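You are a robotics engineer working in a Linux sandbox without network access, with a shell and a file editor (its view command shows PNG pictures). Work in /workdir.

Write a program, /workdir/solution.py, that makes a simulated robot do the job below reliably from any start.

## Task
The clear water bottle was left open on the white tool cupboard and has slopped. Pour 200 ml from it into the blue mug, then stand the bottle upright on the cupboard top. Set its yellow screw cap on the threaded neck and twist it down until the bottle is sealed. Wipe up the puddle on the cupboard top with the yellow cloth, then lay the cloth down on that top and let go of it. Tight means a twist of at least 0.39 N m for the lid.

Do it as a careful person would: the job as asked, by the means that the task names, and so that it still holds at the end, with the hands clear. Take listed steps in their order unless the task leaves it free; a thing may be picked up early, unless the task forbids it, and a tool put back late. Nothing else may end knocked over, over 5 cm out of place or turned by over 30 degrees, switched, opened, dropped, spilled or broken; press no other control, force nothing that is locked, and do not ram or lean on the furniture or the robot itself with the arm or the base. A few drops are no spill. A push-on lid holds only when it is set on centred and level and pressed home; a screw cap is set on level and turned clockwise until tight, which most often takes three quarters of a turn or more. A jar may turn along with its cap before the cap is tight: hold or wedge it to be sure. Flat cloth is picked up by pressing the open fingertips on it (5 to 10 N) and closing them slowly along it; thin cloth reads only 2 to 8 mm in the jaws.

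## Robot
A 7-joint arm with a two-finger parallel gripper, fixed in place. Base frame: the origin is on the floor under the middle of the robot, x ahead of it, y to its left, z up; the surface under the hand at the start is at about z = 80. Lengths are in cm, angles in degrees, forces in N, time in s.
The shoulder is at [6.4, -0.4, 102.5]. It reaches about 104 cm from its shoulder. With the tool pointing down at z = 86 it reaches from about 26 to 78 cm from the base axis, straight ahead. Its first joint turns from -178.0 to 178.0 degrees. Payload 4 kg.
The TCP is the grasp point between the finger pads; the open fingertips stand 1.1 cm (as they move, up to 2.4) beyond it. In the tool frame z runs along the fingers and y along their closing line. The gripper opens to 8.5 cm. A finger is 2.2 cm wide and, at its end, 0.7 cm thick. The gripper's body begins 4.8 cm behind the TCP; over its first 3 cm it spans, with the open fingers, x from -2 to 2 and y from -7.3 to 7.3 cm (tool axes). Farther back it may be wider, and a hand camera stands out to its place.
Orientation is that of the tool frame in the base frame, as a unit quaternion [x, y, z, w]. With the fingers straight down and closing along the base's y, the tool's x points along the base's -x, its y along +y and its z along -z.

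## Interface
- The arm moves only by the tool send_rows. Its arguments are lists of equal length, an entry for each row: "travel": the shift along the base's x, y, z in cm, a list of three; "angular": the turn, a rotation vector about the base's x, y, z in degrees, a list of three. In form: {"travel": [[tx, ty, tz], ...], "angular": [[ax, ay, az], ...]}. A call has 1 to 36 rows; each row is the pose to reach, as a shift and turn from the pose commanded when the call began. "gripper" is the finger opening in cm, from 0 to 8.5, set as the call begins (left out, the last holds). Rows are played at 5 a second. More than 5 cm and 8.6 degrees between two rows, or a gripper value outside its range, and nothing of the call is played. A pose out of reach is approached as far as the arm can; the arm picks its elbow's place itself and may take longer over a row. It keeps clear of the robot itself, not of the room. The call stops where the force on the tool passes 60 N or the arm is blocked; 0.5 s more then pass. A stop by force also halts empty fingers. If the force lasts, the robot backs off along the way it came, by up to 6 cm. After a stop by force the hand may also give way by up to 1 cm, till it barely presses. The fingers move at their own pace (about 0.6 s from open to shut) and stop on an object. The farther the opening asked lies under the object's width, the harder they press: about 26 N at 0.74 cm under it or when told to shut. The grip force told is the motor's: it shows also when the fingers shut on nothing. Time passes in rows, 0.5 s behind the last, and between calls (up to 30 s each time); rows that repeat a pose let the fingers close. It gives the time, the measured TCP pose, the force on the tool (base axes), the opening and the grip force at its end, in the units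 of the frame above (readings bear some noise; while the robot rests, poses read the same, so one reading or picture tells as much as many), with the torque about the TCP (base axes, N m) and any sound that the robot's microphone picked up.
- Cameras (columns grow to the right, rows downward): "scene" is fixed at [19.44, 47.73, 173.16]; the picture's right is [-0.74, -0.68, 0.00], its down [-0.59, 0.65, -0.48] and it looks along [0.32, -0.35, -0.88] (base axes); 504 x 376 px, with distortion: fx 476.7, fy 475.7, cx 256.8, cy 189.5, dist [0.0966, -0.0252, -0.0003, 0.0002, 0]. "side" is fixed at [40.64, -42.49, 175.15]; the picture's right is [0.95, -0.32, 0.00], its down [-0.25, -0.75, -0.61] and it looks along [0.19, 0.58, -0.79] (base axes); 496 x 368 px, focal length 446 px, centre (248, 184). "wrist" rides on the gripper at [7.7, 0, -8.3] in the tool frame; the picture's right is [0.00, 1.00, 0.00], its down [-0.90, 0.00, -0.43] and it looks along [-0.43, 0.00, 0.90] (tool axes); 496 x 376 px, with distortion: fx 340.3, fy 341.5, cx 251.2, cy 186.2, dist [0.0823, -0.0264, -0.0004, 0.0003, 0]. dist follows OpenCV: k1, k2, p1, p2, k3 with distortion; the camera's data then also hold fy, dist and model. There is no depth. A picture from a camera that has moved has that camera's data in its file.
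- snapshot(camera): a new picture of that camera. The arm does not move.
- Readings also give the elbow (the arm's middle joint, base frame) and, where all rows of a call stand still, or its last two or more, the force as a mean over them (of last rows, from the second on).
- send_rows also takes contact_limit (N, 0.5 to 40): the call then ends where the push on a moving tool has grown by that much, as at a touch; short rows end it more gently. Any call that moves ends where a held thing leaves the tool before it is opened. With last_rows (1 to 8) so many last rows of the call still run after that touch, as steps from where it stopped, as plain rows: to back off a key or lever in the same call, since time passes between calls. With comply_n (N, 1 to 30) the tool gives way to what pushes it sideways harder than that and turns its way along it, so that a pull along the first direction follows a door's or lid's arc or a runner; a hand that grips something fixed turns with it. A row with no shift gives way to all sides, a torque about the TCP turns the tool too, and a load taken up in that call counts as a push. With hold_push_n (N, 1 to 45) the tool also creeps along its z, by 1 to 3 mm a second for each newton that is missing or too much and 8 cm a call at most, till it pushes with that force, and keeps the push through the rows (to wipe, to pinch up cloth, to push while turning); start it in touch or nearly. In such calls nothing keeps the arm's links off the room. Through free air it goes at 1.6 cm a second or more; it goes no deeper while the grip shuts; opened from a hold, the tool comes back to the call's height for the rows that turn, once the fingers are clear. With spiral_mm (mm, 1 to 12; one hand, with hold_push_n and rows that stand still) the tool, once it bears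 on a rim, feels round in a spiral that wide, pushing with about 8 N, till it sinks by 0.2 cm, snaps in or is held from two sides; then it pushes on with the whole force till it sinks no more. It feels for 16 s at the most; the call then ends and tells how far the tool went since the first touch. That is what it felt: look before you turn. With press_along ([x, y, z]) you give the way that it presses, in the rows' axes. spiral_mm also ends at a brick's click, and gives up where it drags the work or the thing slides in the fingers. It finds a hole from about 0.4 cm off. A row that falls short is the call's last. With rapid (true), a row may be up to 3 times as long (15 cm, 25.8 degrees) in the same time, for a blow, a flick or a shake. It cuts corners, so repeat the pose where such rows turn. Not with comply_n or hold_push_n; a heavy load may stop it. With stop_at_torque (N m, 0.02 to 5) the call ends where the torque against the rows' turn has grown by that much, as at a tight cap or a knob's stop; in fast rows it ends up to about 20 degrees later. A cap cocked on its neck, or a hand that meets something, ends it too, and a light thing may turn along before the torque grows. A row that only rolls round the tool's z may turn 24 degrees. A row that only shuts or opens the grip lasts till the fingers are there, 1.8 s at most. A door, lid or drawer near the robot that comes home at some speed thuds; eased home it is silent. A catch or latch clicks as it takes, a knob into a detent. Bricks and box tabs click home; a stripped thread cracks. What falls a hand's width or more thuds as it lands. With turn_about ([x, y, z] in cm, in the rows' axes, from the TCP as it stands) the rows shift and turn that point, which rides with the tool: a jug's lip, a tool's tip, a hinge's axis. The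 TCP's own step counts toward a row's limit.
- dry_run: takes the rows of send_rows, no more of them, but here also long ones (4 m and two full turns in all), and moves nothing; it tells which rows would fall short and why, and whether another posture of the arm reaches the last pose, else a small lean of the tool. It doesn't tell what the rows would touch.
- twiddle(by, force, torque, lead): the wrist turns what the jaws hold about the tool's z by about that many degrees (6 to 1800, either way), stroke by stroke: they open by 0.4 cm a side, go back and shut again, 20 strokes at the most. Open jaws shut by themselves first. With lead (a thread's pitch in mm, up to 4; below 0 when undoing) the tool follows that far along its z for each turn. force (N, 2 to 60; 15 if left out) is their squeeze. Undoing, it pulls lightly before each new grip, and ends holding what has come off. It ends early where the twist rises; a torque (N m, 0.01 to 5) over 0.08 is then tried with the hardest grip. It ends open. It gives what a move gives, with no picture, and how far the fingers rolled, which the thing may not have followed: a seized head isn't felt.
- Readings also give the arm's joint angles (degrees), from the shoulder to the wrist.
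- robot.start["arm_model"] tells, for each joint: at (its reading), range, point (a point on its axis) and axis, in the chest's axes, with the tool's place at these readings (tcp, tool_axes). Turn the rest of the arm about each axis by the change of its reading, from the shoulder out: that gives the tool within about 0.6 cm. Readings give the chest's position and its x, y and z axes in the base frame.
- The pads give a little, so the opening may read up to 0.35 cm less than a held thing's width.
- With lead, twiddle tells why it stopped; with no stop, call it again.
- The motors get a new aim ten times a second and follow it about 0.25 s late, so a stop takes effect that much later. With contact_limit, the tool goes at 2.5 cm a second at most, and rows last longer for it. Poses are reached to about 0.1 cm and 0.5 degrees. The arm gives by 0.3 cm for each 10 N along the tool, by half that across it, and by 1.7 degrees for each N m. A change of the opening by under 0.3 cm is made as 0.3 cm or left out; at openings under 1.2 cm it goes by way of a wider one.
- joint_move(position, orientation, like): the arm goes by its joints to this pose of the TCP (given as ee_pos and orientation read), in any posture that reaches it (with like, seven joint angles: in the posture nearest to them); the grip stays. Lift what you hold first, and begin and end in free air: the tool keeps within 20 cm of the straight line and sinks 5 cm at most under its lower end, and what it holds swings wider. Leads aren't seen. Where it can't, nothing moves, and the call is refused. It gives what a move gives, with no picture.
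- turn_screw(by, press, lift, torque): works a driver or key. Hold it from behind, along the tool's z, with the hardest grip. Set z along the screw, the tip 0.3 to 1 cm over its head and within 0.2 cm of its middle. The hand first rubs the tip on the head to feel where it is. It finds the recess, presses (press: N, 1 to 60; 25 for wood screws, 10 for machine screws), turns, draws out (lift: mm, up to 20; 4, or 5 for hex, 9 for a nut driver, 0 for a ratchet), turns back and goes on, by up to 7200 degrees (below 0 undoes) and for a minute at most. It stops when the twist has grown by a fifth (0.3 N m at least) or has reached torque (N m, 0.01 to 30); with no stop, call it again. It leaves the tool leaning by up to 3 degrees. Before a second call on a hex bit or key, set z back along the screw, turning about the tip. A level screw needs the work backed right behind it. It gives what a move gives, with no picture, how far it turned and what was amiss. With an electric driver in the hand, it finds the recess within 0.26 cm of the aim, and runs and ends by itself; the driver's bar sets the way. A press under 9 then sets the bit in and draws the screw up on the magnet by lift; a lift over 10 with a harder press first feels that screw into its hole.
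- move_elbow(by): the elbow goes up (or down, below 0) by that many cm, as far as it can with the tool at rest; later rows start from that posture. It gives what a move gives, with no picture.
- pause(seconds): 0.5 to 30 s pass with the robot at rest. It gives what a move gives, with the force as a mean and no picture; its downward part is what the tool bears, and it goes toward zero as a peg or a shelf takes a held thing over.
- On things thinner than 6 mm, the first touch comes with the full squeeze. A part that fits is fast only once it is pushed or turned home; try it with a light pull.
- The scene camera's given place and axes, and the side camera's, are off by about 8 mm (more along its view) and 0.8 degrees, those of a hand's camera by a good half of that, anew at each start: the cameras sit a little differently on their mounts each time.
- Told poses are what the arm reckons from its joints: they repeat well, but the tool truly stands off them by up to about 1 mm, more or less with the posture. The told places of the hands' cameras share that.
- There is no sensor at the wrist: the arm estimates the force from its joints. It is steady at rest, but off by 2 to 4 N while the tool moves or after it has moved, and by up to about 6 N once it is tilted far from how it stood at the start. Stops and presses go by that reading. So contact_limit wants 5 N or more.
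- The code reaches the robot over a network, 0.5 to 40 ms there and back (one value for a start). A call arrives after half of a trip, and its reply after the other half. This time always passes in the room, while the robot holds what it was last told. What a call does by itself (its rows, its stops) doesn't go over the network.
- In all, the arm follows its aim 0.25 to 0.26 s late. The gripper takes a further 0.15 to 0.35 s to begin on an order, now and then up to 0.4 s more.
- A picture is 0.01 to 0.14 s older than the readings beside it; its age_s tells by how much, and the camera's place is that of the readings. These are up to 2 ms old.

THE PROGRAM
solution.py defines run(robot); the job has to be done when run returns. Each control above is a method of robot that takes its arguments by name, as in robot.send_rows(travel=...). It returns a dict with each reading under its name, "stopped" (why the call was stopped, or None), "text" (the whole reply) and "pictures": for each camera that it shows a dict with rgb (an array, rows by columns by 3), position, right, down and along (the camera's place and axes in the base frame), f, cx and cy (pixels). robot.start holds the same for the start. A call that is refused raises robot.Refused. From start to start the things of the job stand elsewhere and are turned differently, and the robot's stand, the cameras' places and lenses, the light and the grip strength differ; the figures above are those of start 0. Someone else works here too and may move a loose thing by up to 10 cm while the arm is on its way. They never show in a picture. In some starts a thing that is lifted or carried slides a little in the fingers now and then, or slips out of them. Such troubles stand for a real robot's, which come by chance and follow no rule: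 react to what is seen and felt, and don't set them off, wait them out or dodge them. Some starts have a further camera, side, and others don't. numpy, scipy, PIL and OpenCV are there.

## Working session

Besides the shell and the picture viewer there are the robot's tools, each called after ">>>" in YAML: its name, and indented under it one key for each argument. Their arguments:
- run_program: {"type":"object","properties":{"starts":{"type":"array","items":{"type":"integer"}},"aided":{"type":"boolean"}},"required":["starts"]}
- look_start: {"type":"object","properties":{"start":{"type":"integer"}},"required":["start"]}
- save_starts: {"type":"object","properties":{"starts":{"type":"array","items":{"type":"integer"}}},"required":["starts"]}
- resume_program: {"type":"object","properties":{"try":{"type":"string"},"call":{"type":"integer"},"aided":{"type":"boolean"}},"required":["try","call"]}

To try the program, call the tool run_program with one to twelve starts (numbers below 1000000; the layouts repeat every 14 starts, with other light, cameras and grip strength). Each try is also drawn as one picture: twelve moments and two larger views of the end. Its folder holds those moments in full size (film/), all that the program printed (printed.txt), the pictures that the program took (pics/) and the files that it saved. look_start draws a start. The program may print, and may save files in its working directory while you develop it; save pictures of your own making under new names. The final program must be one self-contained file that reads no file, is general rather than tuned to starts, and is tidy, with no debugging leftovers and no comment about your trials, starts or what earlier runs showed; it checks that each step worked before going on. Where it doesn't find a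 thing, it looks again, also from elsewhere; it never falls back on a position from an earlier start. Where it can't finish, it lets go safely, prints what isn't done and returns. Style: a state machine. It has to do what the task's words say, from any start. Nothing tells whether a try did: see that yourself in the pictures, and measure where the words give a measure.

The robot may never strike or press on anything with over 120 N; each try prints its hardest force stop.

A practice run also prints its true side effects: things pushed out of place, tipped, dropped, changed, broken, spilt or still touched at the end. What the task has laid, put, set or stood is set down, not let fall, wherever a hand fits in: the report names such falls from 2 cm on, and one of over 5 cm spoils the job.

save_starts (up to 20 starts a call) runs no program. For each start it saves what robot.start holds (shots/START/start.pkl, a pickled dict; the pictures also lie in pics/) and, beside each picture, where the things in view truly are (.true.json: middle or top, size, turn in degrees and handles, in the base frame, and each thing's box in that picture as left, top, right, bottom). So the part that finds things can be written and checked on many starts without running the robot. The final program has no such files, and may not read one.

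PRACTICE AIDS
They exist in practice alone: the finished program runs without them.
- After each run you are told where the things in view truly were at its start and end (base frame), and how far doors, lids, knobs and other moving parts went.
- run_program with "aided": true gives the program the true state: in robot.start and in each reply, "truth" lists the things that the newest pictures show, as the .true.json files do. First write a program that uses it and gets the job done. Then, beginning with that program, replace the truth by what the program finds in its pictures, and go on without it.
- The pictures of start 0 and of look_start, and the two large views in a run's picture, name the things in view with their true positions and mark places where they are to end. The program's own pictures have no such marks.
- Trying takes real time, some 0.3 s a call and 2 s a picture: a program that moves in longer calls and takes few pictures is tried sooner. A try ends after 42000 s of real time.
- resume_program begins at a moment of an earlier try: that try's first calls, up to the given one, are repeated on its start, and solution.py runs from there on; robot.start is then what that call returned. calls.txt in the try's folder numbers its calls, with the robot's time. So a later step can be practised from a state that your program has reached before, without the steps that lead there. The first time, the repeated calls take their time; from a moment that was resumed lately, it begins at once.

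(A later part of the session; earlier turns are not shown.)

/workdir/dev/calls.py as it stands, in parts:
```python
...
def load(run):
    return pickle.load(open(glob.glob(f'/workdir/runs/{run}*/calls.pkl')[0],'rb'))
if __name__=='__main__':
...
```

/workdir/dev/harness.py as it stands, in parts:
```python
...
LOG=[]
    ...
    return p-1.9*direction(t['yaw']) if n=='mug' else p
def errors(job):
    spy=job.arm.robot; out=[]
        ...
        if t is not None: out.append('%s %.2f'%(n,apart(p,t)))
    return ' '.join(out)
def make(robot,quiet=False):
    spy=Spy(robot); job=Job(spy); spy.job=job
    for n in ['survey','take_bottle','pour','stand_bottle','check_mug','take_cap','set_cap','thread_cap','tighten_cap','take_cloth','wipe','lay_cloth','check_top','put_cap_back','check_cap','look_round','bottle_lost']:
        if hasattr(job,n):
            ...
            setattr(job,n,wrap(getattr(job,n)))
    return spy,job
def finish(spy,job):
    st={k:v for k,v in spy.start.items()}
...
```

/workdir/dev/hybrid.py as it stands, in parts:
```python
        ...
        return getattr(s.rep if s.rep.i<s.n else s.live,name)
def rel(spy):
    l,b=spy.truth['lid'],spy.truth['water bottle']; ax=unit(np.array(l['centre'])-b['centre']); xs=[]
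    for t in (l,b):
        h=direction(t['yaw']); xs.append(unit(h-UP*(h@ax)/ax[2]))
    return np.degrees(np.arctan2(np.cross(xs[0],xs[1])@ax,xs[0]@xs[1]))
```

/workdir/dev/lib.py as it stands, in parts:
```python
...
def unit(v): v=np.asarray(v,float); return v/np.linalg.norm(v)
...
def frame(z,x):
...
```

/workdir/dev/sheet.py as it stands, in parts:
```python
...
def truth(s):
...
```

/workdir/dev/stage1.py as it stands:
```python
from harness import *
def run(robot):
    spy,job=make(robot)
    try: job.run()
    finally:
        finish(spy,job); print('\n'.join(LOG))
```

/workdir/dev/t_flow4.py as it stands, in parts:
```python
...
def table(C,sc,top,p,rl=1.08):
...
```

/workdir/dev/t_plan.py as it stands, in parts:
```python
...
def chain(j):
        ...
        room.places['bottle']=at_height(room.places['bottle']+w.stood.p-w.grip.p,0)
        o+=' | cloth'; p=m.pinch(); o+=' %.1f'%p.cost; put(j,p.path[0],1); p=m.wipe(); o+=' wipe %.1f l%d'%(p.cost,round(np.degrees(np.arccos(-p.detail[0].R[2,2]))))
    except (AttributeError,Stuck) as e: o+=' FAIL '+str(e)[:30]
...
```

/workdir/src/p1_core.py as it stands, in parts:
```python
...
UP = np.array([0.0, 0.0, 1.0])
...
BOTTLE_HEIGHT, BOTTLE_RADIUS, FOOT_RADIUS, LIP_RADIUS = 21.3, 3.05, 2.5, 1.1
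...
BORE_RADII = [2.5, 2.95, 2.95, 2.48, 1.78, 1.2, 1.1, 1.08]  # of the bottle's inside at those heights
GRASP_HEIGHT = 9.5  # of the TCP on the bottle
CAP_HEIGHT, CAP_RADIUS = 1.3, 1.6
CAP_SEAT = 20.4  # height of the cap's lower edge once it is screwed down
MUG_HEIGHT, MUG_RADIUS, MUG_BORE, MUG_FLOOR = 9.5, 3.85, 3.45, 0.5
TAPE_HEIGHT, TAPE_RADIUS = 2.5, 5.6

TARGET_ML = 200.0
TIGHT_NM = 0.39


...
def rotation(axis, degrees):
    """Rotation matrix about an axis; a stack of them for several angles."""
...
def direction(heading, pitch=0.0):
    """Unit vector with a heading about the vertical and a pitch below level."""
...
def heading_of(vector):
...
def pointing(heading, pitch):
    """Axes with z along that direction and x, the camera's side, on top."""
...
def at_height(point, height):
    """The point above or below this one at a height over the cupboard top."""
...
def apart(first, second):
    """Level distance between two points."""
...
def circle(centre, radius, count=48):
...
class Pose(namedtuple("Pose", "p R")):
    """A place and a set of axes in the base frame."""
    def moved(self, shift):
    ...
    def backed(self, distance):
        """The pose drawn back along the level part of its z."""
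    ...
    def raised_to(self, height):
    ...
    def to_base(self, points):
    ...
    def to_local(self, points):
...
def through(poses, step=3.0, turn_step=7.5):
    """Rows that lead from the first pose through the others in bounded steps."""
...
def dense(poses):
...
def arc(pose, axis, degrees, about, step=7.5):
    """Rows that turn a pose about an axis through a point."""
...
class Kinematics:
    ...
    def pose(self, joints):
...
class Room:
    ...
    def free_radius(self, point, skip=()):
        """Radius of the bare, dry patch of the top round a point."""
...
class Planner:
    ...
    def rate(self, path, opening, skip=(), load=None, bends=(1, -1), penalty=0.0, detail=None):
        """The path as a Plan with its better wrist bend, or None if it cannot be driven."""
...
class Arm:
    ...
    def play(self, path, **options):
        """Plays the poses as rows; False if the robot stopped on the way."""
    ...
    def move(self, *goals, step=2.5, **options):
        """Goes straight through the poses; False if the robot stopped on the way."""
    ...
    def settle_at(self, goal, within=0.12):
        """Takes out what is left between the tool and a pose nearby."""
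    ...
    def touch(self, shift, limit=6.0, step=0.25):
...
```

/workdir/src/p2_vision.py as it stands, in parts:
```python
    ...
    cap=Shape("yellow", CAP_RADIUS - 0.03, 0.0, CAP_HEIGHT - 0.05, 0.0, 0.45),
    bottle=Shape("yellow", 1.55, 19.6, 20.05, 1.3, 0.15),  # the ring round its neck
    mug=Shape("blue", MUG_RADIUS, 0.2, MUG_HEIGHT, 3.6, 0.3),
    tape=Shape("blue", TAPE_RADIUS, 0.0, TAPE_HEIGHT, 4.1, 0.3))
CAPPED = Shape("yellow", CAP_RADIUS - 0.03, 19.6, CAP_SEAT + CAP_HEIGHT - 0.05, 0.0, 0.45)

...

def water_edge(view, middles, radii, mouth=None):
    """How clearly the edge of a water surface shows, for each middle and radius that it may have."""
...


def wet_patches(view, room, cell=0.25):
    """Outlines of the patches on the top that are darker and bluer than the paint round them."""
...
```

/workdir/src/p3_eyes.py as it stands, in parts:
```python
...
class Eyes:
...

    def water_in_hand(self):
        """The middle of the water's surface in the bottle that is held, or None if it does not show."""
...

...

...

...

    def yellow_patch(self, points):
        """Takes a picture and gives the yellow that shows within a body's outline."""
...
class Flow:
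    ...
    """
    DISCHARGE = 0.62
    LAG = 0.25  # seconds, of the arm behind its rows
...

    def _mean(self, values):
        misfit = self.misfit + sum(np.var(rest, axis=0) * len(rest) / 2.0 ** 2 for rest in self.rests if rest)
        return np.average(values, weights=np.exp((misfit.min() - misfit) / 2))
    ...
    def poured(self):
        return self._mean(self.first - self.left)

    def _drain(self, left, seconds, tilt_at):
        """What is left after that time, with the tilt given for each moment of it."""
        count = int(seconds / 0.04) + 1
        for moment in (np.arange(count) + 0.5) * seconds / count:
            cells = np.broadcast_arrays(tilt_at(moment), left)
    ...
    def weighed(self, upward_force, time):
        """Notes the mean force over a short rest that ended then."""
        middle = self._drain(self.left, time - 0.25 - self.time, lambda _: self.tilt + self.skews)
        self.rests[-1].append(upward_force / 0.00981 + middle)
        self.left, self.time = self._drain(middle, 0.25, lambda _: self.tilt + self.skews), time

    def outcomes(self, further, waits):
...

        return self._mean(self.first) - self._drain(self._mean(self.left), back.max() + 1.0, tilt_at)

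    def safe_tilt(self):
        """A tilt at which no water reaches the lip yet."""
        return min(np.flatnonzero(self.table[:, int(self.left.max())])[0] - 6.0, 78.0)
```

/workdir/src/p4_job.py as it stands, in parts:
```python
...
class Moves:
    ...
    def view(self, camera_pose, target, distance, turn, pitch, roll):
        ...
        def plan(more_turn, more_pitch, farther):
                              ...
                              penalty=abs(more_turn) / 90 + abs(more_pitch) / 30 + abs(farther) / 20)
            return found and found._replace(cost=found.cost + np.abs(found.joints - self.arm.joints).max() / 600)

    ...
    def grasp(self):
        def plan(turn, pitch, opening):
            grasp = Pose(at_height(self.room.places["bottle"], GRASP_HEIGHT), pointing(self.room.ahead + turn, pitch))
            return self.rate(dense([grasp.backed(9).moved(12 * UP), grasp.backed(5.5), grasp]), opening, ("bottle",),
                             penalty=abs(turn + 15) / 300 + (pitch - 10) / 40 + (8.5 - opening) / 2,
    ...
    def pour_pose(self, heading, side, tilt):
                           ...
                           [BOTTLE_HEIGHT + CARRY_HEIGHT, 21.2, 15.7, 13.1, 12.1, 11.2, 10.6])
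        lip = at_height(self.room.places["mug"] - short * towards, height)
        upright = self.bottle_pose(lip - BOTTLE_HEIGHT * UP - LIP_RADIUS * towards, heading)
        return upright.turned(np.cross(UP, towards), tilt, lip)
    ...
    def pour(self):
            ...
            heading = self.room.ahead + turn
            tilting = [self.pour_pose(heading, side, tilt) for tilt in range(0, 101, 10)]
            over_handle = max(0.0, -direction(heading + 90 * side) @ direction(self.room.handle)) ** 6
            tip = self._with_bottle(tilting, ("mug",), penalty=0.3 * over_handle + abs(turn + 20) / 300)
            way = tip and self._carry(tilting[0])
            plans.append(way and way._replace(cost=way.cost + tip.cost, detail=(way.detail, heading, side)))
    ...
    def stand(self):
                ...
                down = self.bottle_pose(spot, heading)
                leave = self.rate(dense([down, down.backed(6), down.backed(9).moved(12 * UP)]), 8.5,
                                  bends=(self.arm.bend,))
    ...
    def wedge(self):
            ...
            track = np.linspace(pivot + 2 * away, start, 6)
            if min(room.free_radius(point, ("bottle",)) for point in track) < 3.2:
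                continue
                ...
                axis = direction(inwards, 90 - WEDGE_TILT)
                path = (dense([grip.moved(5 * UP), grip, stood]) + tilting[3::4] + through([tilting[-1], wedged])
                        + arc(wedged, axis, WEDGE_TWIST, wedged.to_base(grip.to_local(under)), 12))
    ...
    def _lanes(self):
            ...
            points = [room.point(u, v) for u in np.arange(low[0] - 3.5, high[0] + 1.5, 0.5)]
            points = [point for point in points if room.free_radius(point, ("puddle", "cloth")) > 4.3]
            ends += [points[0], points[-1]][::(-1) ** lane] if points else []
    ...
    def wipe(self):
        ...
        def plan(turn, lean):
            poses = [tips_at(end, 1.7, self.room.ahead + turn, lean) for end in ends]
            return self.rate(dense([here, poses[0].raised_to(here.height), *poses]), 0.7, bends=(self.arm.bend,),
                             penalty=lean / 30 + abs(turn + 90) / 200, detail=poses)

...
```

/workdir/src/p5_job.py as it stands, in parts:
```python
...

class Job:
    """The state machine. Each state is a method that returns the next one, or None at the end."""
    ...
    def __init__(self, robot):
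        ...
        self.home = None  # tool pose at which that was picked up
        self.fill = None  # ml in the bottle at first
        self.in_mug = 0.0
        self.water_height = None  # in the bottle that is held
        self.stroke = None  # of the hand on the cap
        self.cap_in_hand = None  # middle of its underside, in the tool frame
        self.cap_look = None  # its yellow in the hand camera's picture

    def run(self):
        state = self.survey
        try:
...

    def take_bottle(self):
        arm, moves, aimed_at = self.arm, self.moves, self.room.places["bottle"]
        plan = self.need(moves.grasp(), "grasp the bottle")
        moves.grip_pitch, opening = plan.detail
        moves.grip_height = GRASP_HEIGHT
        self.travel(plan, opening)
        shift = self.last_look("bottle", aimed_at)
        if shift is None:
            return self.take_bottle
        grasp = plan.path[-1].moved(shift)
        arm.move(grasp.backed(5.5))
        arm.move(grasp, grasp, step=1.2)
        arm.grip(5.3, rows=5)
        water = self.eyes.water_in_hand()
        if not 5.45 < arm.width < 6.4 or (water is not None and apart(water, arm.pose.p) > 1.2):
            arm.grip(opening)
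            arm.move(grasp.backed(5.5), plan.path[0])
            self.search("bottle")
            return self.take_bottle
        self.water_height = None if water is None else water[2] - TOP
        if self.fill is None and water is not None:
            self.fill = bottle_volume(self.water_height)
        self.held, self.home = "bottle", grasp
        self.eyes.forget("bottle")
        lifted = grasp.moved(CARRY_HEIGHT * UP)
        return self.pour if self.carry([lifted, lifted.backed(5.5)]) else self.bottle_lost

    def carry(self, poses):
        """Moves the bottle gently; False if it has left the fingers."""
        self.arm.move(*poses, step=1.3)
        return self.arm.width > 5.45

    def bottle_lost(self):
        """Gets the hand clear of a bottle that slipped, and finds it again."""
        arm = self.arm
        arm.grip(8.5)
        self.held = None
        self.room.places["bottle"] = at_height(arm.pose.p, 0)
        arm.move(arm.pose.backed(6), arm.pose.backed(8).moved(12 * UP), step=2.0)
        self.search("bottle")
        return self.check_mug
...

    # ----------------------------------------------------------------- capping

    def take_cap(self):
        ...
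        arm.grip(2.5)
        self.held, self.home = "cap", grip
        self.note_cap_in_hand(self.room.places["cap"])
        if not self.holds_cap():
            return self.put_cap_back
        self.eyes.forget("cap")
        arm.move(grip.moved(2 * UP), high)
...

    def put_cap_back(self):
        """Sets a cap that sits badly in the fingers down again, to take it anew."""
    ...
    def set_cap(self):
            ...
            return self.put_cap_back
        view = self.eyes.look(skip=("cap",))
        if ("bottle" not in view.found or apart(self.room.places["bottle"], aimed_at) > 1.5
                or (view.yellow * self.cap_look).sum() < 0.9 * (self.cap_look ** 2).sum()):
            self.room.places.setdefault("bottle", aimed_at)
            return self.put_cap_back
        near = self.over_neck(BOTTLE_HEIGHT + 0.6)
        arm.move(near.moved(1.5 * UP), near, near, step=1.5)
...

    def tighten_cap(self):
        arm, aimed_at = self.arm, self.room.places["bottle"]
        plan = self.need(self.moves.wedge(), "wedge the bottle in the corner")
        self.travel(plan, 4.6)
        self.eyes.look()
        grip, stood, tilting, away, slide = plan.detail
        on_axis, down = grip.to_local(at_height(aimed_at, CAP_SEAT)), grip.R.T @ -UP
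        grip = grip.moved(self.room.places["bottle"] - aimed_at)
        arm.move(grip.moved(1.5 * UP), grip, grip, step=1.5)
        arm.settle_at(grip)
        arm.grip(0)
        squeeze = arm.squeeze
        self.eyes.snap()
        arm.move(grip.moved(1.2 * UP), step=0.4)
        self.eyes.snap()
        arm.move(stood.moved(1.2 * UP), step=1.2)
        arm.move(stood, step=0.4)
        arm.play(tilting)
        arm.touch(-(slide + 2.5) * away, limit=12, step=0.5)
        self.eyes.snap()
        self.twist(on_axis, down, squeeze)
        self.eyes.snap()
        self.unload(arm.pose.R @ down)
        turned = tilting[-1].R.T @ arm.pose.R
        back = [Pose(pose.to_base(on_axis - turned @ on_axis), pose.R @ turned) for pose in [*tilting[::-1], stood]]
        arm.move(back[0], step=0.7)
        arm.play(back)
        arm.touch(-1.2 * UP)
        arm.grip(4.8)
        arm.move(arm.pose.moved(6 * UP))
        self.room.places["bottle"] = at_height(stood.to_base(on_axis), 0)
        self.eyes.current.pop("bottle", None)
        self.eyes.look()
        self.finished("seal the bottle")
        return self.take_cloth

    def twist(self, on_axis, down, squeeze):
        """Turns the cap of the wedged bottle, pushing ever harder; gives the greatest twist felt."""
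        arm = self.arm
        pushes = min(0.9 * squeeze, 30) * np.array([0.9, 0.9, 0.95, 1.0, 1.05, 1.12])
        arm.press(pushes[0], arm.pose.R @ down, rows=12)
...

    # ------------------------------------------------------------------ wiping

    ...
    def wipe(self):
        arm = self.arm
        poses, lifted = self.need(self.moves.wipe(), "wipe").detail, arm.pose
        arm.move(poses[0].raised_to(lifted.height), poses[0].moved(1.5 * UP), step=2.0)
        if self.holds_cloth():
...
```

```bash
cd /workdir; cp -r src src_bak1; python3 - <<'E'
import re
def sub(path,old,new,count=1):
    s=open(path).read(); assert old in s,(path,old[:60]); open(path,'w').write(s.replace(old,new,count))
def between(path,a,b,new):
    s=open(path).read(); i=s.index(a); j=s.index(b,i) if b else len(s); open(path,'w').write(s[:i]+new+s[j:])
sub('dev/calls.py',"glob.glob(f'/workdir/runs/{run}*/calls.pkl')[0]","sorted(glob.glob(f'/workdir/runs/{run}*/calls.pkl'),key=len)[0]")
sub('src/p1_core.py',"GRASP_HEIGHT = 9.5  # of the TCP on the bottle","RING_HEIGHT, RING_RADIUS = 19.6, 1.55  # of the yellow ring round its neck\nGRASP_HEIGHT = 10.5  # of the TCP on the bottle")
sub('src/p1_core.py',"MUG_HEIGHT, MUG_RADIUS, MUG_BORE, MUG_FLOOR = 9.5, 3.85, 3.45, 0.5","MUG_HEIGHT, MUG_RADIUS, MUG_BORE, MUG_FLOOR = 9.5, 3.85, 3.3, 0.4")
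sub('src/p2_vision.py','bottle=Shape("yellow", 1.55, 19.6, 20.05, 1.3, 0.15),  # the ring round its neck','bottle=Shape("yellow", RING_RADIUS, RING_HEIGHT, RING_HEIGHT + 0.45, 1.3, 0.15),')
sub('src/p2_vision.py','CAP_RADIUS - 0.03, 19.6, CAP_SEAT','CAP_RADIUS - 0.03, RING_HEIGHT, CAP_SEAT')
between('src/p2_vision.py','def water_edge','def wet_patches','''def round_edge(view, image, contrast, radius, middles, mask=None):
    """How clearly an image falls off outwards across a level circle, for each middle that it may have."""
    inner, outer = (middles[:, None] + circle(np.zeros(3), radius + beyond, 72) for beyond in (-0.09, 0.09))
    steps = np.tanh((view.sample(image, inner) - view.sample(image, outer)) / contrast)
    if mask is not None:
        steps *= view.sample(mask, outer)
    return np.nansum(steps, axis=1) / steps.shape[1]


def water_in_mug(view):
    """What the mug holds (ml), by the depth of the water's edge under the rim; None if no edge shows."""
    whiteness = cv2.GaussianBlur(np.log(view.rgb[..., 0] / view.rgb[..., 2]), (0, 0), 0.7)

    def rim_at(offsets):
        return at_height(view.found["mug"], MUG_HEIGHT) + offsets @ view.camera.R.T

    offset, _ = refine(lambda offsets: round_edge(view, whiteness, 0.4, MUG_RADIUS - 0.1, rim_at(offsets)),
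                       np.zeros(3), np.outer([1, 0.35, 0.12], [0.12, 0.12, 0.4]), 5)
    rim, depths = rim_at(offset), np.arange(0.6, MUG_HEIGHT - MUG_FLOOR, 0.02)
    scores = round_edge(view, cv2.GaussianBlur(view.tint, (0, 0), 1.2), 0.08, MUG_BORE, rim - np.outer(depths, UP),
                        view.paint(circle(rim, MUG_BORE + 0.1)))
    if scores.max() < 0.07:
        return None
    weights = np.maximum(scores - 0.7 * scores.max(), 0) * (np.abs(depths - depths[scores.argmax()]) < 0.4)
    return np.pi * MUG_BORE ** 2 * (MUG_HEIGHT - MUG_FLOOR - np.average(depths, weights=weights))


''')
between('src/p3_eyes.py','    def water_in_hand','    def yellow_patch','''    def height_of_grip(self, axes):
        """How high on the bottle the fingers are, given its axes (x up, z away from the hand).

        The neck ring is just out of the picture until the bottle slides down; None if it does not show.
        """
        view, heights = self.snap(), np.arange(GRASP_HEIGHT - 1, RING_HEIGHT - 2, 0.05)

        def yellow(up, sideways):
            points = [[(RING_HEIGHT + up - height, y, -RING_RADIUS) for y in sideways] for height in heights]
            return np.nan_to_num(view.sample(view.yellow, Pose(self.arm.pose.p, axes).to_base(points))).mean(1)

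        middle = np.linspace(-0.5, 0.5, 5)
        scores = yellow(0.08, middle) - yellow(-0.12, middle) - yellow(0.15, (-2.3, -2.1, 2.1, 2.3))
        return np.average(heights, weights=scores > 0.6) if scores.max() > 0.6 else None

''')
between('src/p3_eyes.py','    DISCHARGE = 0.62','    def _mean','''    WEIR, FULL_FLOW = 28.6, 50.0  # ml a second: with the water 1 cm over the lip, and at most
    LAG = 0.25  # seconds, of the arm behind its rows
    ROW = 0.2  # seconds
    ON, BACK = 4.0, 5.0  # degrees a row

    def __init__(self, fill, doubt):
        heads, tilts = np.linspace(0, 8, 161), np.arange(121)
        lips = BOTTLE_HEIGHT * np.cos(np.radians(tilts)) - LIP_RADIUS * np.sin(np.radians(tilts))
        rates = np.minimum(self.WEIR * heads ** 2.5, self.FULL_FLOW)
        # ml a second, by tilt and content
        self.table = np.array([np.interp(np.arange(500), bottle_volume(lip + heads, tilt), rates)
                               for tilt, lip in zip(tilts, lips)])
        self.safe_tilt = tilts[bottle_volume_at_lips].max()
        fills, self.skews = np.array(list(product(np.linspace(-3, 3, 61), np.linspace(-3, 3, 19)))).T
        self.misfit = fills ** 2 + self.skews ** 2
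        self.first = np.maximum(fill + doubt * fills, 0)
        self.left = self.first.copy()
        self.time, self.tilt, self.rests = 0.0, 0.0, []

'''.replace("        self.safe_tilt = tilts[bottle_volume_at_lips].max()\n","        self.safe_tilt = tilts[self.table[:, int(fill + 2.5 * doubt)] == 0].max() - 3.0  # nothing flows yet\n"))
sub('src/p3_eyes.py',"/ 2.0 ** 2 for","/ 1.5 ** 2 for")
sub('src/p3_eyes.py',"time - 0.25 - self.time","time - 0.5 - self.time")
sub('src/p3_eyes.py',"self._drain(middle, 0.25,","self._drain(middle, 0.5,")
between('src/p3_eyes.py','\n    def safe_tilt',None,'')
sub('src/p3_eyes.py','''        return self._mean(self.first - self.left)
''','''        return self._mean(self.first - self.left)

    @property
    def remaining(self):
        return self._mean(self.left)
''')
sub('src/p3_eyes.py',"self._drain(self._mean(self.left), back","self._drain(self.remaining, back")
E
cat > dev/t_mug2.py <<'E'
import sys; sys.path[:0]=['/workdir/dev','/workdir/src']
from p5_job import *; from calls import load
for run in sys.argv[1:]:
  o=[]
  for c in load(run)['calls']:
    if c['call']=='snapshot' and c['state']=='check_mug' and c['args']['camera']=='wrist':
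        v=View(c['pic']); t=c['truth']['mug']; foot=at_height(np.array(t['centre'])-1.9*direction(t['yaw']),0)
        v.found['mug']=match_shape(v,SHAPES['mug'],foot)[1]; w=water_in_mug(v); o.append(w and round(w))
  print(run,o)
E
python3 dev/t_mug2.py 030_start0 031_start0 031_start1 031_start2 032_start0 034_start0 034_start1 034_start2 035_start3 035_start4 035_start5; echo want 185.8 201.1 195.7 185.1 195.7 104.5 52.7 120.1 189 204.6 200
cat > dev/t_ring2.py <<'E'
import sys,glob,json; sys.path[:0]=['/workdir/dev','/workdir/src']
from p5_job import *; from calls import load
class O: pass
d=load('035_start3'); r=O(); r.start=d['start']; r.Refused=Exception; j=Job(r); j.arm.width=5.7
for f in sorted(glob.glob('runs/036_start3/pics/*wrist.png')):
    p=json.load(open(f[:-3]+'json')); p['rgb']=cv2.imread(f)[...,::-1]; v=View(p); m=j.eyes.mount; R=v.told.R@m.R.T; j.arm.pose=Pose(v.told.p-R@m.p,R); j.eyes.snap=lambda:v
    print(j.eyes.height_of_grip(pointing(heading_of(R[:,2]),0)),end=' ')
print(Flow(345,30).safe_tilt,Flow(160,12).safe_tilt)
E
python3 dev/t_ring2.py
```

```text
030_start0 [184, 184]
031_start0 [200, 199]
031_start1 [195, 194]
031_start2 [184, 183]
032_start0 [194, 194]
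034_start0 [106, 106]
034_start1 [57, 57]
034_start2 [121, 122]
035_start3 [188, 189, 193]
035_start4 [202, 202, 208]
035_start5 [199, 197, 202]
want 185.8 201.1 195.7 185.1 195.7 104.5 52.7 120.1 189 204.6 200
None None None None 14.025000000000064 14.000000000000064 13.975000000000064 13.07500000000005 13.875000000000062 13.825000000000061 65.0 83.0
```

```bash
cd /workdir; cat > dev/ed.py <<'E'
def sub(path,old,new,count=1):
    path='/workdir/'+path; s=open(path).read(); assert old in s,(path,old[:60]); open(path,'w').write(s.replace(old,new,count))
def between(path,a,b,new):
    path='/workdir/'+path; s=open(path).read(); i=s.index(a); j=s.index(b,i) if b else len(s); open(path,'w').write(s[:i]+new+s[j:])
E
python3 - <<'E'
import sys; sys.path.insert(0,'dev')
from ed import *
J='src/p5_job.py'; M='src/p4_job.py'
between(J,'        self.fill = None','        self.stroke = None','''        self.with_bottle = self.pour  # the state that follows once the bottle is in the hand
        self.fill = USUAL_FILL  # ml in the bottle, and the doubt of that
        self.in_mug = 0.0
''')
sub('src/p1_core.py','TARGET_ML = 200.0\n','TARGET_ML = 200.0\nUSUAL_FILL = 345.0, 30.0  # ml in an opened bottle, and the doubt of that\n')
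between(J,'    def take_bottle','    # ----------------------------------------------------------------- capping','''    def take_bottle(self):
        arm, moves, aimed_at = self.arm, self.moves, self.room.places["bottle"]
        plan = self.need(moves.grasp(), "grasp the bottle")
        moves.grip_pitch, opening = plan.detail
        moves.grip_height = GRASP_HEIGHT
        self.travel(plan, opening)
        shift = self.last_look("bottle", aimed_at)
        if shift is None:
            return self.take_bottle
        grasp = plan.path[-1].moved(shift)
        arm.move(grasp.backed(5.5))
        arm.move(grasp, grasp, step=1.2)
        arm.grip(5.3, rows=5)
        if not 5.45 < arm.width < 6.4:
            return self.release_bottle
        self.held, self.home = "bottle", grasp
        self.eyes.forget("bottle")
        lifted = grasp.moved(CARRY_HEIGHT * UP)
        return self.with_bottle if self.carry([lifted]) and self.carry([lifted.backed(5.5)]) else self.release_bottle

    def holds_bottle(self):
        """Whether the bottle is still in the fingers and has not slid far down."""
        if self.arm.width < 5.45:
            return False
        height = self.eyes.height_of_grip(self.arm.pose.R @ pointing(0, self.moves.grip_pitch).T @ pointing(0, 0))
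        if height is not None and height > GRASP_HEIGHT + 1.1:
            self.moves.grip_height = height
        return self.moves.grip_height == GRASP_HEIGHT

    def carry(self, poses):
        """Moves the bottle gently, a short leg at a time; False as soon as it has slipped."""
        rows = through([self.arm.pose, *poses], 1.2)
        for leg in np.array_split(np.arange(len(rows)), int(np.ceil(len(rows) / 7))):
            self.arm.play([rows[i] for i in leg])
            if not self.holds_bottle():
                return False
        return True

    def release_bottle(self):
        """Stands a bottle that sits badly in the fingers where it is, to take it anew."""
        arm = self.arm
        if self.held and arm.width > 5.45:
            self.set_down(self.moves.grip_height - 0.6)
        self.leave_bottle()
        self.search("bottle")
        return self.take_bottle

    def leave_bottle(self):
        arm = self.arm
        arm.grip(8.5)
        self.held = None
        self.eyes.forget("bottle")
        self.room.places["bottle"] = at_height(arm.pose.p, 0)
        arm.move(arm.pose.backed(6), arm.pose.backed(9).moved(11 * UP), step=2.0)

    def pour(self):
        arm = self.arm
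        way, heading, side = self.need(self.moves.pour(), "pour").detail
        if not self.carry(way):
            return self.release_bottle
        pose_at, flow = partial(self.moves.pour_pose, heading, side), Flow(*self.fill)
        tilt = flow.safe_tilt
        arm.play([pose_at(angle) for angle in np.linspace(0, tilt, 20)])
        if self.holds_bottle():
            if self.visits["pour"] > 3 or not self.eyes.mug_has_moved():
                tilt = self.meter_out(flow, pose_at, tilt)
                self.in_mug, self.fill = self.in_mug + flow.poured, (flow.remaining, 10.0)
            self.with_bottle = self.stand_bottle
        arm.play([pose_at(angle) for angle in np.linspace(tilt, 0, 18)])
        return self.stand_bottle if self.holds_bottle() else self.release_bottle

    def meter_out(self, flow, pose_at, tilt):
        """Tips the bottle in a few steps, weighing it between them; gives the tilt it ends at."""
        arm, wanted = self.arm, TARGET_ML - self.in_mug
        upright = pose_at(0).R.T @ UP

        def turn(tilts, rows):
            arm.play([pose_at(angle) for angle in tilts])
            flow.turned(rows, np.degrees(np.arccos((arm.pose.R @ upright)[2])), arm.time)
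            return tilts[-1]

        flow.time, flow.tilt, weighings = arm.time, tilt, WEIGHINGS
        for _ in range(40):
            soon, later = flow.outcomes(0, [1.1, 3.5])
            if soon > wanted or arm.width < 5.45:
                break
            if weighings >= WEIGHINGS and tilt < 100 and later < wanted:
                amount = min(wanted, flow.poured + (FIRST_ML if flow.poured < 15 else STEP_ML))
                steps = np.arange(1, 101.5 - tilt, 0.5)
                step = np.interp(amount, flow.outcomes(steps, 3.8), steps)
                rows = int(np.ceil(step / flow.ON))
                tilt, weighings = turn(np.linspace(tilt, tilt + step, rows + 1)[1:], rows), 0
            else:
                arm.rest()
                flow.weighed(arm.force[2], arm.time)
                weighings += 1
        wait = np.abs(flow.outcomes(0, flow.ROW * np.arange(7)) - wanted).argmin()
        return turn([tilt] * wait + [tilt - flow.BACK * row for row in range(1, 7)], 6)

    def stand_bottle(self):
        plan = self.need(self.moves.stand(), "stand the bottle up")
        if not self.carry(plan.detail):
            return self.release_bottle
        self.set_down(plan.path[0].height)
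        self.leave_bottle()
        if "bottle" not in self.eyes.look().found:
            self.search("bottle")
        self.finished("stand the bottle up")
        return self.check_mug

    def check_mug(self):
        """Reads the mug's level from two sides; what is missing is poured after."""
        readings = []
        for turn in (10, -35):
            view = self.look_at(at_height(self.room.places["mug"], 7), 24, turn, 54)
            readings.append(water_in_mug(view if "mug" in view.found else self.search("mug")))
        plausible = [reading for reading in readings if reading is not None and abs(reading - self.in_mug) < 45]
        self.in_mug = np.mean(plausible or [self.in_mug])
        if self.in_mug < TARGET_ML - 10:
            self.eyes.renew_fixed()
            self.eyes.learn_blue()
            self.with_bottle = self.pour
            return self.take_bottle
        if self.in_mug < TARGET_ML + 20:
            self.finished("pour the water")
        return self.take_cap

''')
sub(J,'class Job:','WEIGHINGS, FIRST_ML, STEP_ML = 3, 35, 85\n\n\nclass Job:')
between(J,'    def tighten_cap','    # ------------------------------------------------------------------ wiping','''    def tighten_cap(self):
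        """Carries the bottle by its cap to where it can be tilted into the corner."""
        arm, aimed_at = self.arm, self.room.places["bottle"]
        plan = self.need(self.moves.wedge(), "wedge the bottle in the corner")
        self.travel(plan, 4.6)
        shift = self.last_look("bottle", aimed_at)
        if shift is None:
            return self.tighten_cap
        self.wedge = plan.detail
        grip, stood = self.wedge.grip.moved(shift), self.wedge.stood
        arm.move(grip.moved(1.5 * UP), grip, grip, step=1.5)
        arm.settle_at(grip)
        arm.grip(0)
        self.held, self.home = "bottle", stood
        self.note_cap_in_hand(at_height(aimed_at + shift, CAP_SEAT))
        arm.move(grip.moved(1.2 * UP), step=0.4)
        if self.holds_cap():
            arm.move(stood.moved(1.2 * UP), step=1.0)
        if not self.cap_sits_well(self.eyes.snap()):
            return self.regrip_cap
        if arm.touch(-2.0 * UP, limit=7, step=0.15) and abs(arm.pose.height - stood.height) < 0.45:
            return self.twist_in_corner
        return self.cap_came_off

    def leave_cap(self):
        """Opens the fingers on the bottle's cap and looks where the bottle stands."""
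        arm, under = self.arm, self.arm.pose.to_base(self.cap_in_hand)
        arm.grip(4.8)
        self.held = None
        arm.move(arm.pose.moved(3 * UP), sighting(under - 0.8 * UP, arm.pose.R))
        self.eyes.forget("bottle")
        self.room.places["bottle"] = at_height(under, 0)
        if "bottle" not in self.eyes.look().found:
            self.search("bottle")

    def regrip_cap(self):
        """Stands a bottle that has slid in the fingers down, to take it anew."""
        if self.holds_cap():
            self.set_down(self.home.height)
        self.leave_cap()
        return self.tighten_cap

    def cap_came_off(self):
        """The bottle did not come along, so the thread has not taken: the cap has to be set on anew."""
        self.held, self.home = "cap", Pose(self.cap_home - self.arm.pose.R @ self.cap_in_hand, self.arm.pose.R)
        self.eyes.shapes = dict(SHAPES)
        self.eyes.current.pop("bottle", None)
        return self.put_cap_back

    def twist_in_corner(self):
        arm, (_, stood, tilting, away, slide) = self.arm, self.wedge
        on_axis, down = self.cap_in_hand, stood.R.T @ -UP
        self.home = stood
        arm.play([stood, *tilting])
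        wedged = arm.touch(-(slide + 2.5) * away, limit=12, step=0.5)
        twist = self.twist(on_axis, down) if wedged and self.holds_cap() else 0.0
        turned = tilting[-1].R.T @ arm.pose.R
        back = [Pose(pose.to_base(on_axis - turned @ on_axis), pose.R @ turned) for pose in [*tilting[::-1], stood]]
        arm.move(back[0], step=0.7)
        arm.play(back)
        arm.touch(-1.2 * UP)
        self.leave_cap()
        if twist < TIGHT_NM and self.visits["twist_in_corner"] < 3:
            return self.tighten_cap
        if twist >= TIGHT_NM:
            self.finished("seal the bottle")
        return self.take_cloth

    def twist(self, on_axis, down):
        """Turns the cap of the wedged bottle in strokes, pushing ever harder; gives the greatest twist felt."""
        arm, touched, twists = self.arm, self.arm.pose.p, [0.0]
        axis = arm.pose.R @ down

        def turning(degrees, step):
            return arc(arm.pose, axis, degrees, arm.pose.to_base(on_axis), step)

        def pads_slip():
            return (arm.pose.p - touched) @ axis > 0.55

        for push in min(arm.squeeze, 27.0) * np.array([0.88, 1.0, 1.1]):
            arm.press(push, axis, rows=12)
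            idle, turned = arm.torque @ axis, 0.0
            while turned < WEDGE_TWIST and not pads_slip():
                arm.press(push, axis, turning(WEDGE_TWIST / 2, 2.0))
                twists.append(idle - arm.torque @ axis)
                turned += WEDGE_TWIST / 2
            slipped = pads_slip()
            self.unload(axis)
            if slipped:
                break
            arm.play(turning(-turned, 4.0))
        return max(twists)

''')
sub(J,'''        self.cap_look = None  # its yellow in the hand camera's picture
''','''        self.cap_look = None  # its yellow in the hand camera's picture
        self.cap_home = None  # where it lay
        self.wedge = None  # the way into the corner
''')
sub(J,'''        self.held, self.home = "cap", grip
        self.note_cap_in_hand(self.room.places["cap"])
''','''        self.held, self.home, self.cap_home = "cap", grip, self.room.places["cap"]
        self.note_cap_in_hand(self.cap_home)
''')
sub(J,'''    def put_cap_back(self):''','''    def cap_sits_well(self, view):
        """Whether the cap is still where it was gripped."""
        return self.holds_cap() and (view.yellow * self.cap_look).sum() > 0.9 * (self.cap_look ** 2).sum()

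    def put_cap_back(self):''')
between(J,'        if not self.holds_cap():\n            return self.put_cap_back\n        view = self.eyes.look(skip','        near = self.over_neck','''        view = self.eyes.look(skip=("cap",))
        if not (self.cap_sits_well(view) and "bottle" in view.found and apart(self.room.places["bottle"], aimed_at) < 1.5):
            return self.put_cap_back
''')
sub(M,'''            tip = self._with_bottle(tilting, ("mug",), penalty=0.3 * over_handle + abs(turn + 20) / 300)
''','''            hand = self.rate(tilting, self.arm.width, bends=(self.arm.bend,))
            tip = hand and self._with_bottle(tilting, ("mug",), penalty=hand.cost / 2 + 0.3 * over_handle + abs(turn + 20) / 300)
''')
sub(M,'''            if min(room.free_radius(point, ("bottle",)) for point in track) < 3.2:''','''            if apart(start, foot) < 1.5 or min(room.free_radius(point, ("bottle",)) for point in track) < 3.2:''')
sub(M,'path = (dense([grip.moved(5 * UP), grip, stood])','path = (dense([sighting(under - 0.8 * UP, grip.R), grip.moved(3 * UP), grip, stood])')
sub(M,'.max() / 600)','.max() / 300)')
sub(M,'("puddle", "cloth")) > 4.3]','("puddle", "cloth")) > 5.8]')
sub(M,'''            return self.rate(dense([here, poses[0].raised_to(here.height), *poses]), 0.7, bends=(self.arm.bend,),
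                             penalty=lean / 30 + abs(turn + 90) / 200, detail=poses)''','''            above = poses[0].moved(-12 * self.room.frame.R[:, 0]).raised_to(here.height)
            return self.rate(dense([here, above, *poses]), 0.7, bends=(self.arm.bend,),
                             penalty=lean / 30 + abs(turn + 90) / 200, detail=(above, poses))''')
sub(J,'''        poses, lifted = self.need(self.moves.wipe(), "wipe").detail, arm.pose
        arm.move(poses[0].raised_to(lifted.height), poses[0].moved(1.5 * UP), step=2.0)''','''        (above, poses), lifted = self.need(self.moves.wipe(), "wipe").detail, arm.pose
        arm.move(above, poses[0].moved(1.5 * UP), step=2.0)''')
sub(M,'dense([down, down.backed(6), down.backed(9).moved(12 * UP)])','dense([down, down.backed(6), down.backed(9).moved(11 * UP)])')
sub(M,'grasp.backed(9).moved(12 * UP)','grasp.backed(9).moved(11 * UP)')
sub('dev/t_plan.py','p.detail[0].R[2,2]','p.detail[0].R[2,2]')
E
grep -n "free_radius" src/*.py | head; python3 dev/t_plan.py 0 1 2 3 4 5 6 7 8 9 10 11 12 13
```

```text
src/p1_core.py:278:    def free_radius(self, point, skip=()):
src/p4_job.py:116:        return [(spot, free) for spot in spots if (free := self.room.free_radius(spot, skip)) > radius]
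src/p4_job.py:192:            if apart(start, foot) < 1.5 or min(room.free_radius(point, ("bottle",)) for point in track) < 3.2:
src/p4_job.py:225:            points = [point for point in points if room.free_radius(point, ("puddle", "cloth")) > 5.8]
0 grasp 0.1 h-40 p10 o8.5 r2 | pour 0.3 h-40 s1 v1 | stand 0.2 [-17.   9.] h-60 r1 r1 | cap 1.1 pick45 h5 l20 sp110 r4 | wedge 0.6 sk0 sl16 l10 t0 c2 r1 | cloth 0.0 wipe 0.0 l0 2s
1 grasp 0.3 h-32 p10 o8.5 r1 | pour 0.3 h-50 s1 v1 | stand 0.3 [-17.   9.] h-45 r1 r1 | cap 1.1 pick45 h5 l20 sp110 r4 | wedge 0.6 sk0 sl16 l10 t0 c2 r1 | cloth 0.0 wipe 0.0 l0 2s
2 grasp 0.7 h-80 p26 o8.5 r1 | pour FAIL 'NoneType' object has no attri 0s
3 grasp 0.2 h-48 p10 o8.5 r2 | pour 0.3 h-50 s1 v1 | stand 0.2 [-17.   9.] h-45 r1 r1 | cap 1.1 pick45 h5 l20 sp110 r4 | wedge 0.6 sk0 sl16 l10 t0 c2 r1 | cloth 0.0 wipe 0.0 l0 2s
4 grasp 0.3 h16 p10 o8.5 r4 | pour 0.4 h20 s1 v1 | stand 0.3 [-21.   9.] h30 r1 r2 | cap 1.2 pick-85 h-5 l20 sp110 r2 | wedge 0.9 sk0 sl13 l10 t0 c5 r1 | cloth 0.0 wipe 0.0 l0 2s
5 grasp 0.2 h16 p10 o8.5 r2 | pour 0.3 h0 s1 v1 | stand 0.1 [-17.   9.] h15 r2 r2 | cap 1.1 pick45 h5 l20 sp110 r2 | wedge 0.6 sk0 sl16 l10 t0 c2 r1 | cloth 0.0 wipe 0.0 l0 2s
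6 grasp 0.7 h0 p26 o8.5 r2 | pour FAIL 'NoneType' object has no attri 0s
7 grasp 0.4 h-32 p10 o8.5 r2 | pour 0.3 h10 s1 v1 | stand 0.4 [-19.   9.] h30 r2 r2 | cap 1.1 pick45 h5 l20 sp110 r2 | wedge 0.6 sk0 sl13 l10 t0 c3 r1 | cloth 0.0 wipe 0.0 l0 2s
8 grasp 0.7 h-64 p18 o8.5 r2 | pour 0.8 h-30 s1 v1 | stand 0.5 [-17.   9.] h-30 r1 r1 | cap 1.4 pick-80 h0 l20 sp80 r2 | wedge 2.1 sk-8 sl13 l20 t0 c3 r1 | cloth 0.0 wipe 0.7 l20 2s
9 grasp 0.6 h-40 p26 o8.5 r1 | pour FAIL 'NoneType' object has no attri 0s
10 grasp 0.2 h-56 p10 o8.5 r4 | pour 0.4 h-60 s1 v1 | stand 0.3 [-17.   9.] h-60 r1 r1 | cap 1.2 pick-85 h-5 l20 sp110 r2 | wedge 0.9 sk0 sl16 l10 t0 c2 r1 | cloth 0.0 wipe 0.0 l0 2s
11 grasp 0.6 h16 p10 o8.5 r2 | pour 1.2 h60 s-1 v2 | stand 0.6 [-21.   9.] h30 r2 r2 | cap 1.2 pick-85 h-5 l20 sp110 r2 | wedge 0.9 sk0 sl13 l10 t0 c5 r1 | cloth 0.0 wipe 0.0 l0 2s
12 grasp 0.1 h-32 p10 o8.5 r1 | pour 0.2 h0 s1 v1 | stand 0.3 [-17.   9.] h15 r1 r2 | cap 1.1 pick45 h25 l20 sp110 r2 | wedge 0.6 sk0 sl16 l10 t0 c2 r1 | cloth 0.0 wipe 0.0 l0 2s
13 grasp 0.2 h8 p10 o8.5 r2 | pour 0.2 h0 s1 v1 | stand 0.2 [-17.   9.] h15 r2 r2 | cap 1.1 pick45 h5 l20 sp110 r2 | wedge 0.6 sk0 sl16 l10 t0 c2 r1 | cloth 0.0 wipe 0.0 l0 2s
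```

```bash
cd /workdir; cat > dev/t_meter.py <<'E'
import sys; sys.path[:0]=['/workdir/dev','/workdir/src']
import p5_job as J; from p5_job import *
rng=np.random.default_rng(1); heads=np.linspace(0,8,161)
HELD=np.array([bottle_volume(BOTTLE_HEIGHT*np.cos(np.radians(t))-1.1*np.sin(np.radians(t))+heads,t) for t in range(121)])
class FakeArm:
    width=5.7
    def __init__(s,fill):
        K,n=28.6*rng.uniform(.85,1.15),rng.uniform(2.3,2.8); sc=rng.normal(1,.01)
        s.tab=np.array([np.interp(np.arange(500),sc*h,np.minimum(K*heads**n,50)) for h in HELD]); s.left=s.fill=fill; s.skew=rng.normal(-.3,.7); s.time=0; s.n=0; s.off=0; s.flowing=0; s.peak=0
    def set(s,t): s.tilt=t; s.pose=Pose(np.zeros(3),rotation([1,0,0],t))
    def run(s,sec,f):
        n=int(sec/.05)+1
        for m in (np.arange(n)+.5)*sec/n:
            q=map_coordinates(s.tab,[[f(m)+s.skew],[s.left]],order=1,mode='nearest')[0]; s.left-=q*sec/n; s.flowing+=(q>.5)*sec/n; s.peak=max(s.peak,q)
        s.time+=sec
    def play(s,poses):
        T=[s.tilt]+[np.degrees(np.arccos(p.R[2,2])) for p in poses]; T[-1]+=rng.normal(0,.2); s.n+=1
        s.run(rng.uniform(.02,.15),lambda m:s.tilt); s.run(len(poses)*.2+.5,lambda m:np.interp(m,.25+.2*np.arange(len(T)),T)); s.set(T[-1]); s.off=rng.normal(0,1)
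    def rest(s):
        s.n+=1; s.run(.55,lambda m:s.tilt); s.force=[0,0,s.off-s.left*.00981+rng.normal(0,.012)]; s.run(.5,lambda m:s.tilt)
class O: pass
for J.WEIGHINGS,J.FIRST_ML,J.STEP_ML in ((3,75,135),(3,35,85),(3,35,60),(4,35,85),(4,50,150),(4,50,80)):
    E=[]
    for i in range(50):
        j=O(); j.arm=a=FakeArm(rng.uniform(310,395)); j.in_mug=0; fl=Flow(*USUAL_FILL); a.set(fl.safe_tilt)
        Job.meter_out(j,fl,lambda t:Pose(np.zeros(3),rotation([1,0,0],t)),fl.safe_tilt); E.append((a.fill-a.left-200,a.n,a.flowing,a.peak,fl.poured-200))
    E=np.array(E); print(J.WEIGHINGS,J.FIRST_ML,J.STEP_ML,'mean',E.mean(0).round(1),'sd',E.std(0).round(1),'worst',np.abs(E[:,0]).max().round())
E
python3 dev/t_meter.py
```

```text
3 75 135 mean [ 1.   9.8  9.6 50.   0.6] sd [4.8 1.3 1.2 0.  0.5] worst 10.0
3 35 85 mean [ 0.5 14.  13.5 48.8  0.4] sd [5.3 1.7 1.6 1.6 0.5] worst 14.0
3 35 60 mean [ 0.8 17.3 16.6 38.8  0.5] sd [5.  1.9 1.7 4.1 0.5] worst 11.0
4 35 85 mean [ 0.8 15.5 15.3 48.8  0.4] sd [5.1 1.8 1.7 1.5 0.5] worst 11.0
4 50 150 mean [ 2.4 10.5 10.4 50.   0.7] sd [4.1 1.5 1.4 0.  0.7] worst 11.0
4 50 80 mean [ 0.5 15.2 15.  47.7  0.4] sd [4.3 1.2 1.2 2.2 0.4] worst 10.0
```

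```bash
cd /workdir; python3 - <<'E'
import sys; sys.path.insert(0,'dev')
from ed import *
J='src/p5_job.py'; M='src/p4_job.py'
sub(J,'= 3, 35, 85','= 4, 50, 150')
sub(M,'''        lip = at_height(self.room.places["mug"] - short * towards, height)
''','''        for_camera = np.interp(tilt, [60, 85], [0, (self.grip_pitch - 10) / 14])  # it passes the mug's rim
        lip = at_height(self.room.places["mug"] - short * towards, height + for_camera)
''')
sub(M,'for tilt in range(0, 101, 10)]','for tilt in np.linspace(0, 98, 11)]')
sub(J,'tilt < 100 and','tilt < 97 and'); sub(J,'101.5 - tilt','98.6 - tilt')
sub('dev/harness.py',"'check_cap','look_round','bottle_lost']","'look_round','release_bottle','regrip_cap','cap_came_off','twist_in_corner']")
sub('dev/harness.py',"def errors(job):",'''def rel(spy):
    l,b=spy.truth['lid'],spy.truth['water bottle']; ax=unit(np.array(l['centre'])-b['centre']); xs=[]
    for t in (l,b):
        h=direction(t['yaw']); xs.append(unit(h-UP*(h@ax)/ax[2]))
    return np.degrees(np.arctan2(np.cross(xs[0],xs[1])@ax,xs[0]@xs[1]))
def errors(job):''')
sub('dev/harness.py',"    return ' '.join(out)\n","""    st=spy.state
    if st in('pour','check_mug'): out.append('ML %.0f left %.0f'%(job.in_mug,job.fill[0]))
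    if st in('set_cap','thread_cap','tighten_cap','twist_in_corner','check_top') and 'lid' in spy.truth: out.append('REL %.1f lid z %.1f'%(rel(spy),spy.truth['lid']['centre'][2]))
    if job.held=='bottle' and st in('take_bottle','pour'): out.append('inhand %s'%job.arm.pose.to_local(spy.truth['water bottle']['centre']))
    return ' '.join(out)
""")
sub('dev/harness.py',"    return spy,job\n","""    tw=job.twist
    def twist(*a):
        r=tw(*a); LOG.append('   twist %.2f squeeze %.0f'%(r,job.arm.squeeze)); return r
    job.twist=twist
    return spy,job
""")
sub('dev/stage1.py',"print('\\n'.join(LOG))","print(' / '.join(l.split(' #')[0] for l in LOG if not l.startswith(' ')))")
E
sed -i '/^def rel/,$d' dev/hybrid.py; python3 dev/t_plan.py 2 6 8 9 11; sed -i 's/from .* import run/from stage1 import run/' solution.py
```

```text
2 grasp 0.7 h-80 p26 o8.5 r1 | pour 1.8 h-70 s1 v1 | stand 1.4 [-17.   9.] h-60 r2 r2 | cap 2.0 pick-62 h-2 l30 sp55 r2 | wedge 2.8 sk-8 sl10 l30 t0 c5 r1 | cloth 0.0 wipe 1.1 l30 2s
6 grasp 0.7 h0 p26 o8.5 r2 | pour 2.0 h40 s-1 v2 | stand 0.6 [-17.   9.] h15 r1 r1 | cap 1.2 pick-85 h-5 l20 sp110 r2 | wedge 2.9 sk8 sl13 l10 t-15 c2 r1 | cloth 0.0 wipe 0.0 l0 2s
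8 grasp 0.7 h-64 p18 o8.5 r2 | pour 0.4 h-30 s1 v1 | stand 0.5 [-17.   9.] h-30 r1 r1 | cap 1.4 pick-80 h0 l20 sp80 r2 | wedge 2.1 sk-8 sl13 l20 t0 c3 r1 | cloth 0.0 wipe 0.7 l20 2s
9 grasp 0.6 h-40 p26 o8.5 r1 | pour 1.2 h-60 s1 v1 | stand 0.8 [-17.   9.] h15 r1 r2 | cap 1.1 pick45 h5 l20 sp110 r2 | wedge 1.3 sk0 sl16 l10 t0 c2 r1 | cloth 0.0 wipe 0.0 l0 2s
11 grasp 0.6 h16 p10 o8.5 r2 | pour 1.1 h60 s-1 v2 | stand 0.6 [-21.   9.] h30 r2 r2 | cap 1.2 pick-85 h-5 l20 sp110 r2 | wedge 0.9 sk0 sl13 l10 t0 c5 r1 | cloth 0.0 wipe 0.0 l0 3s
```

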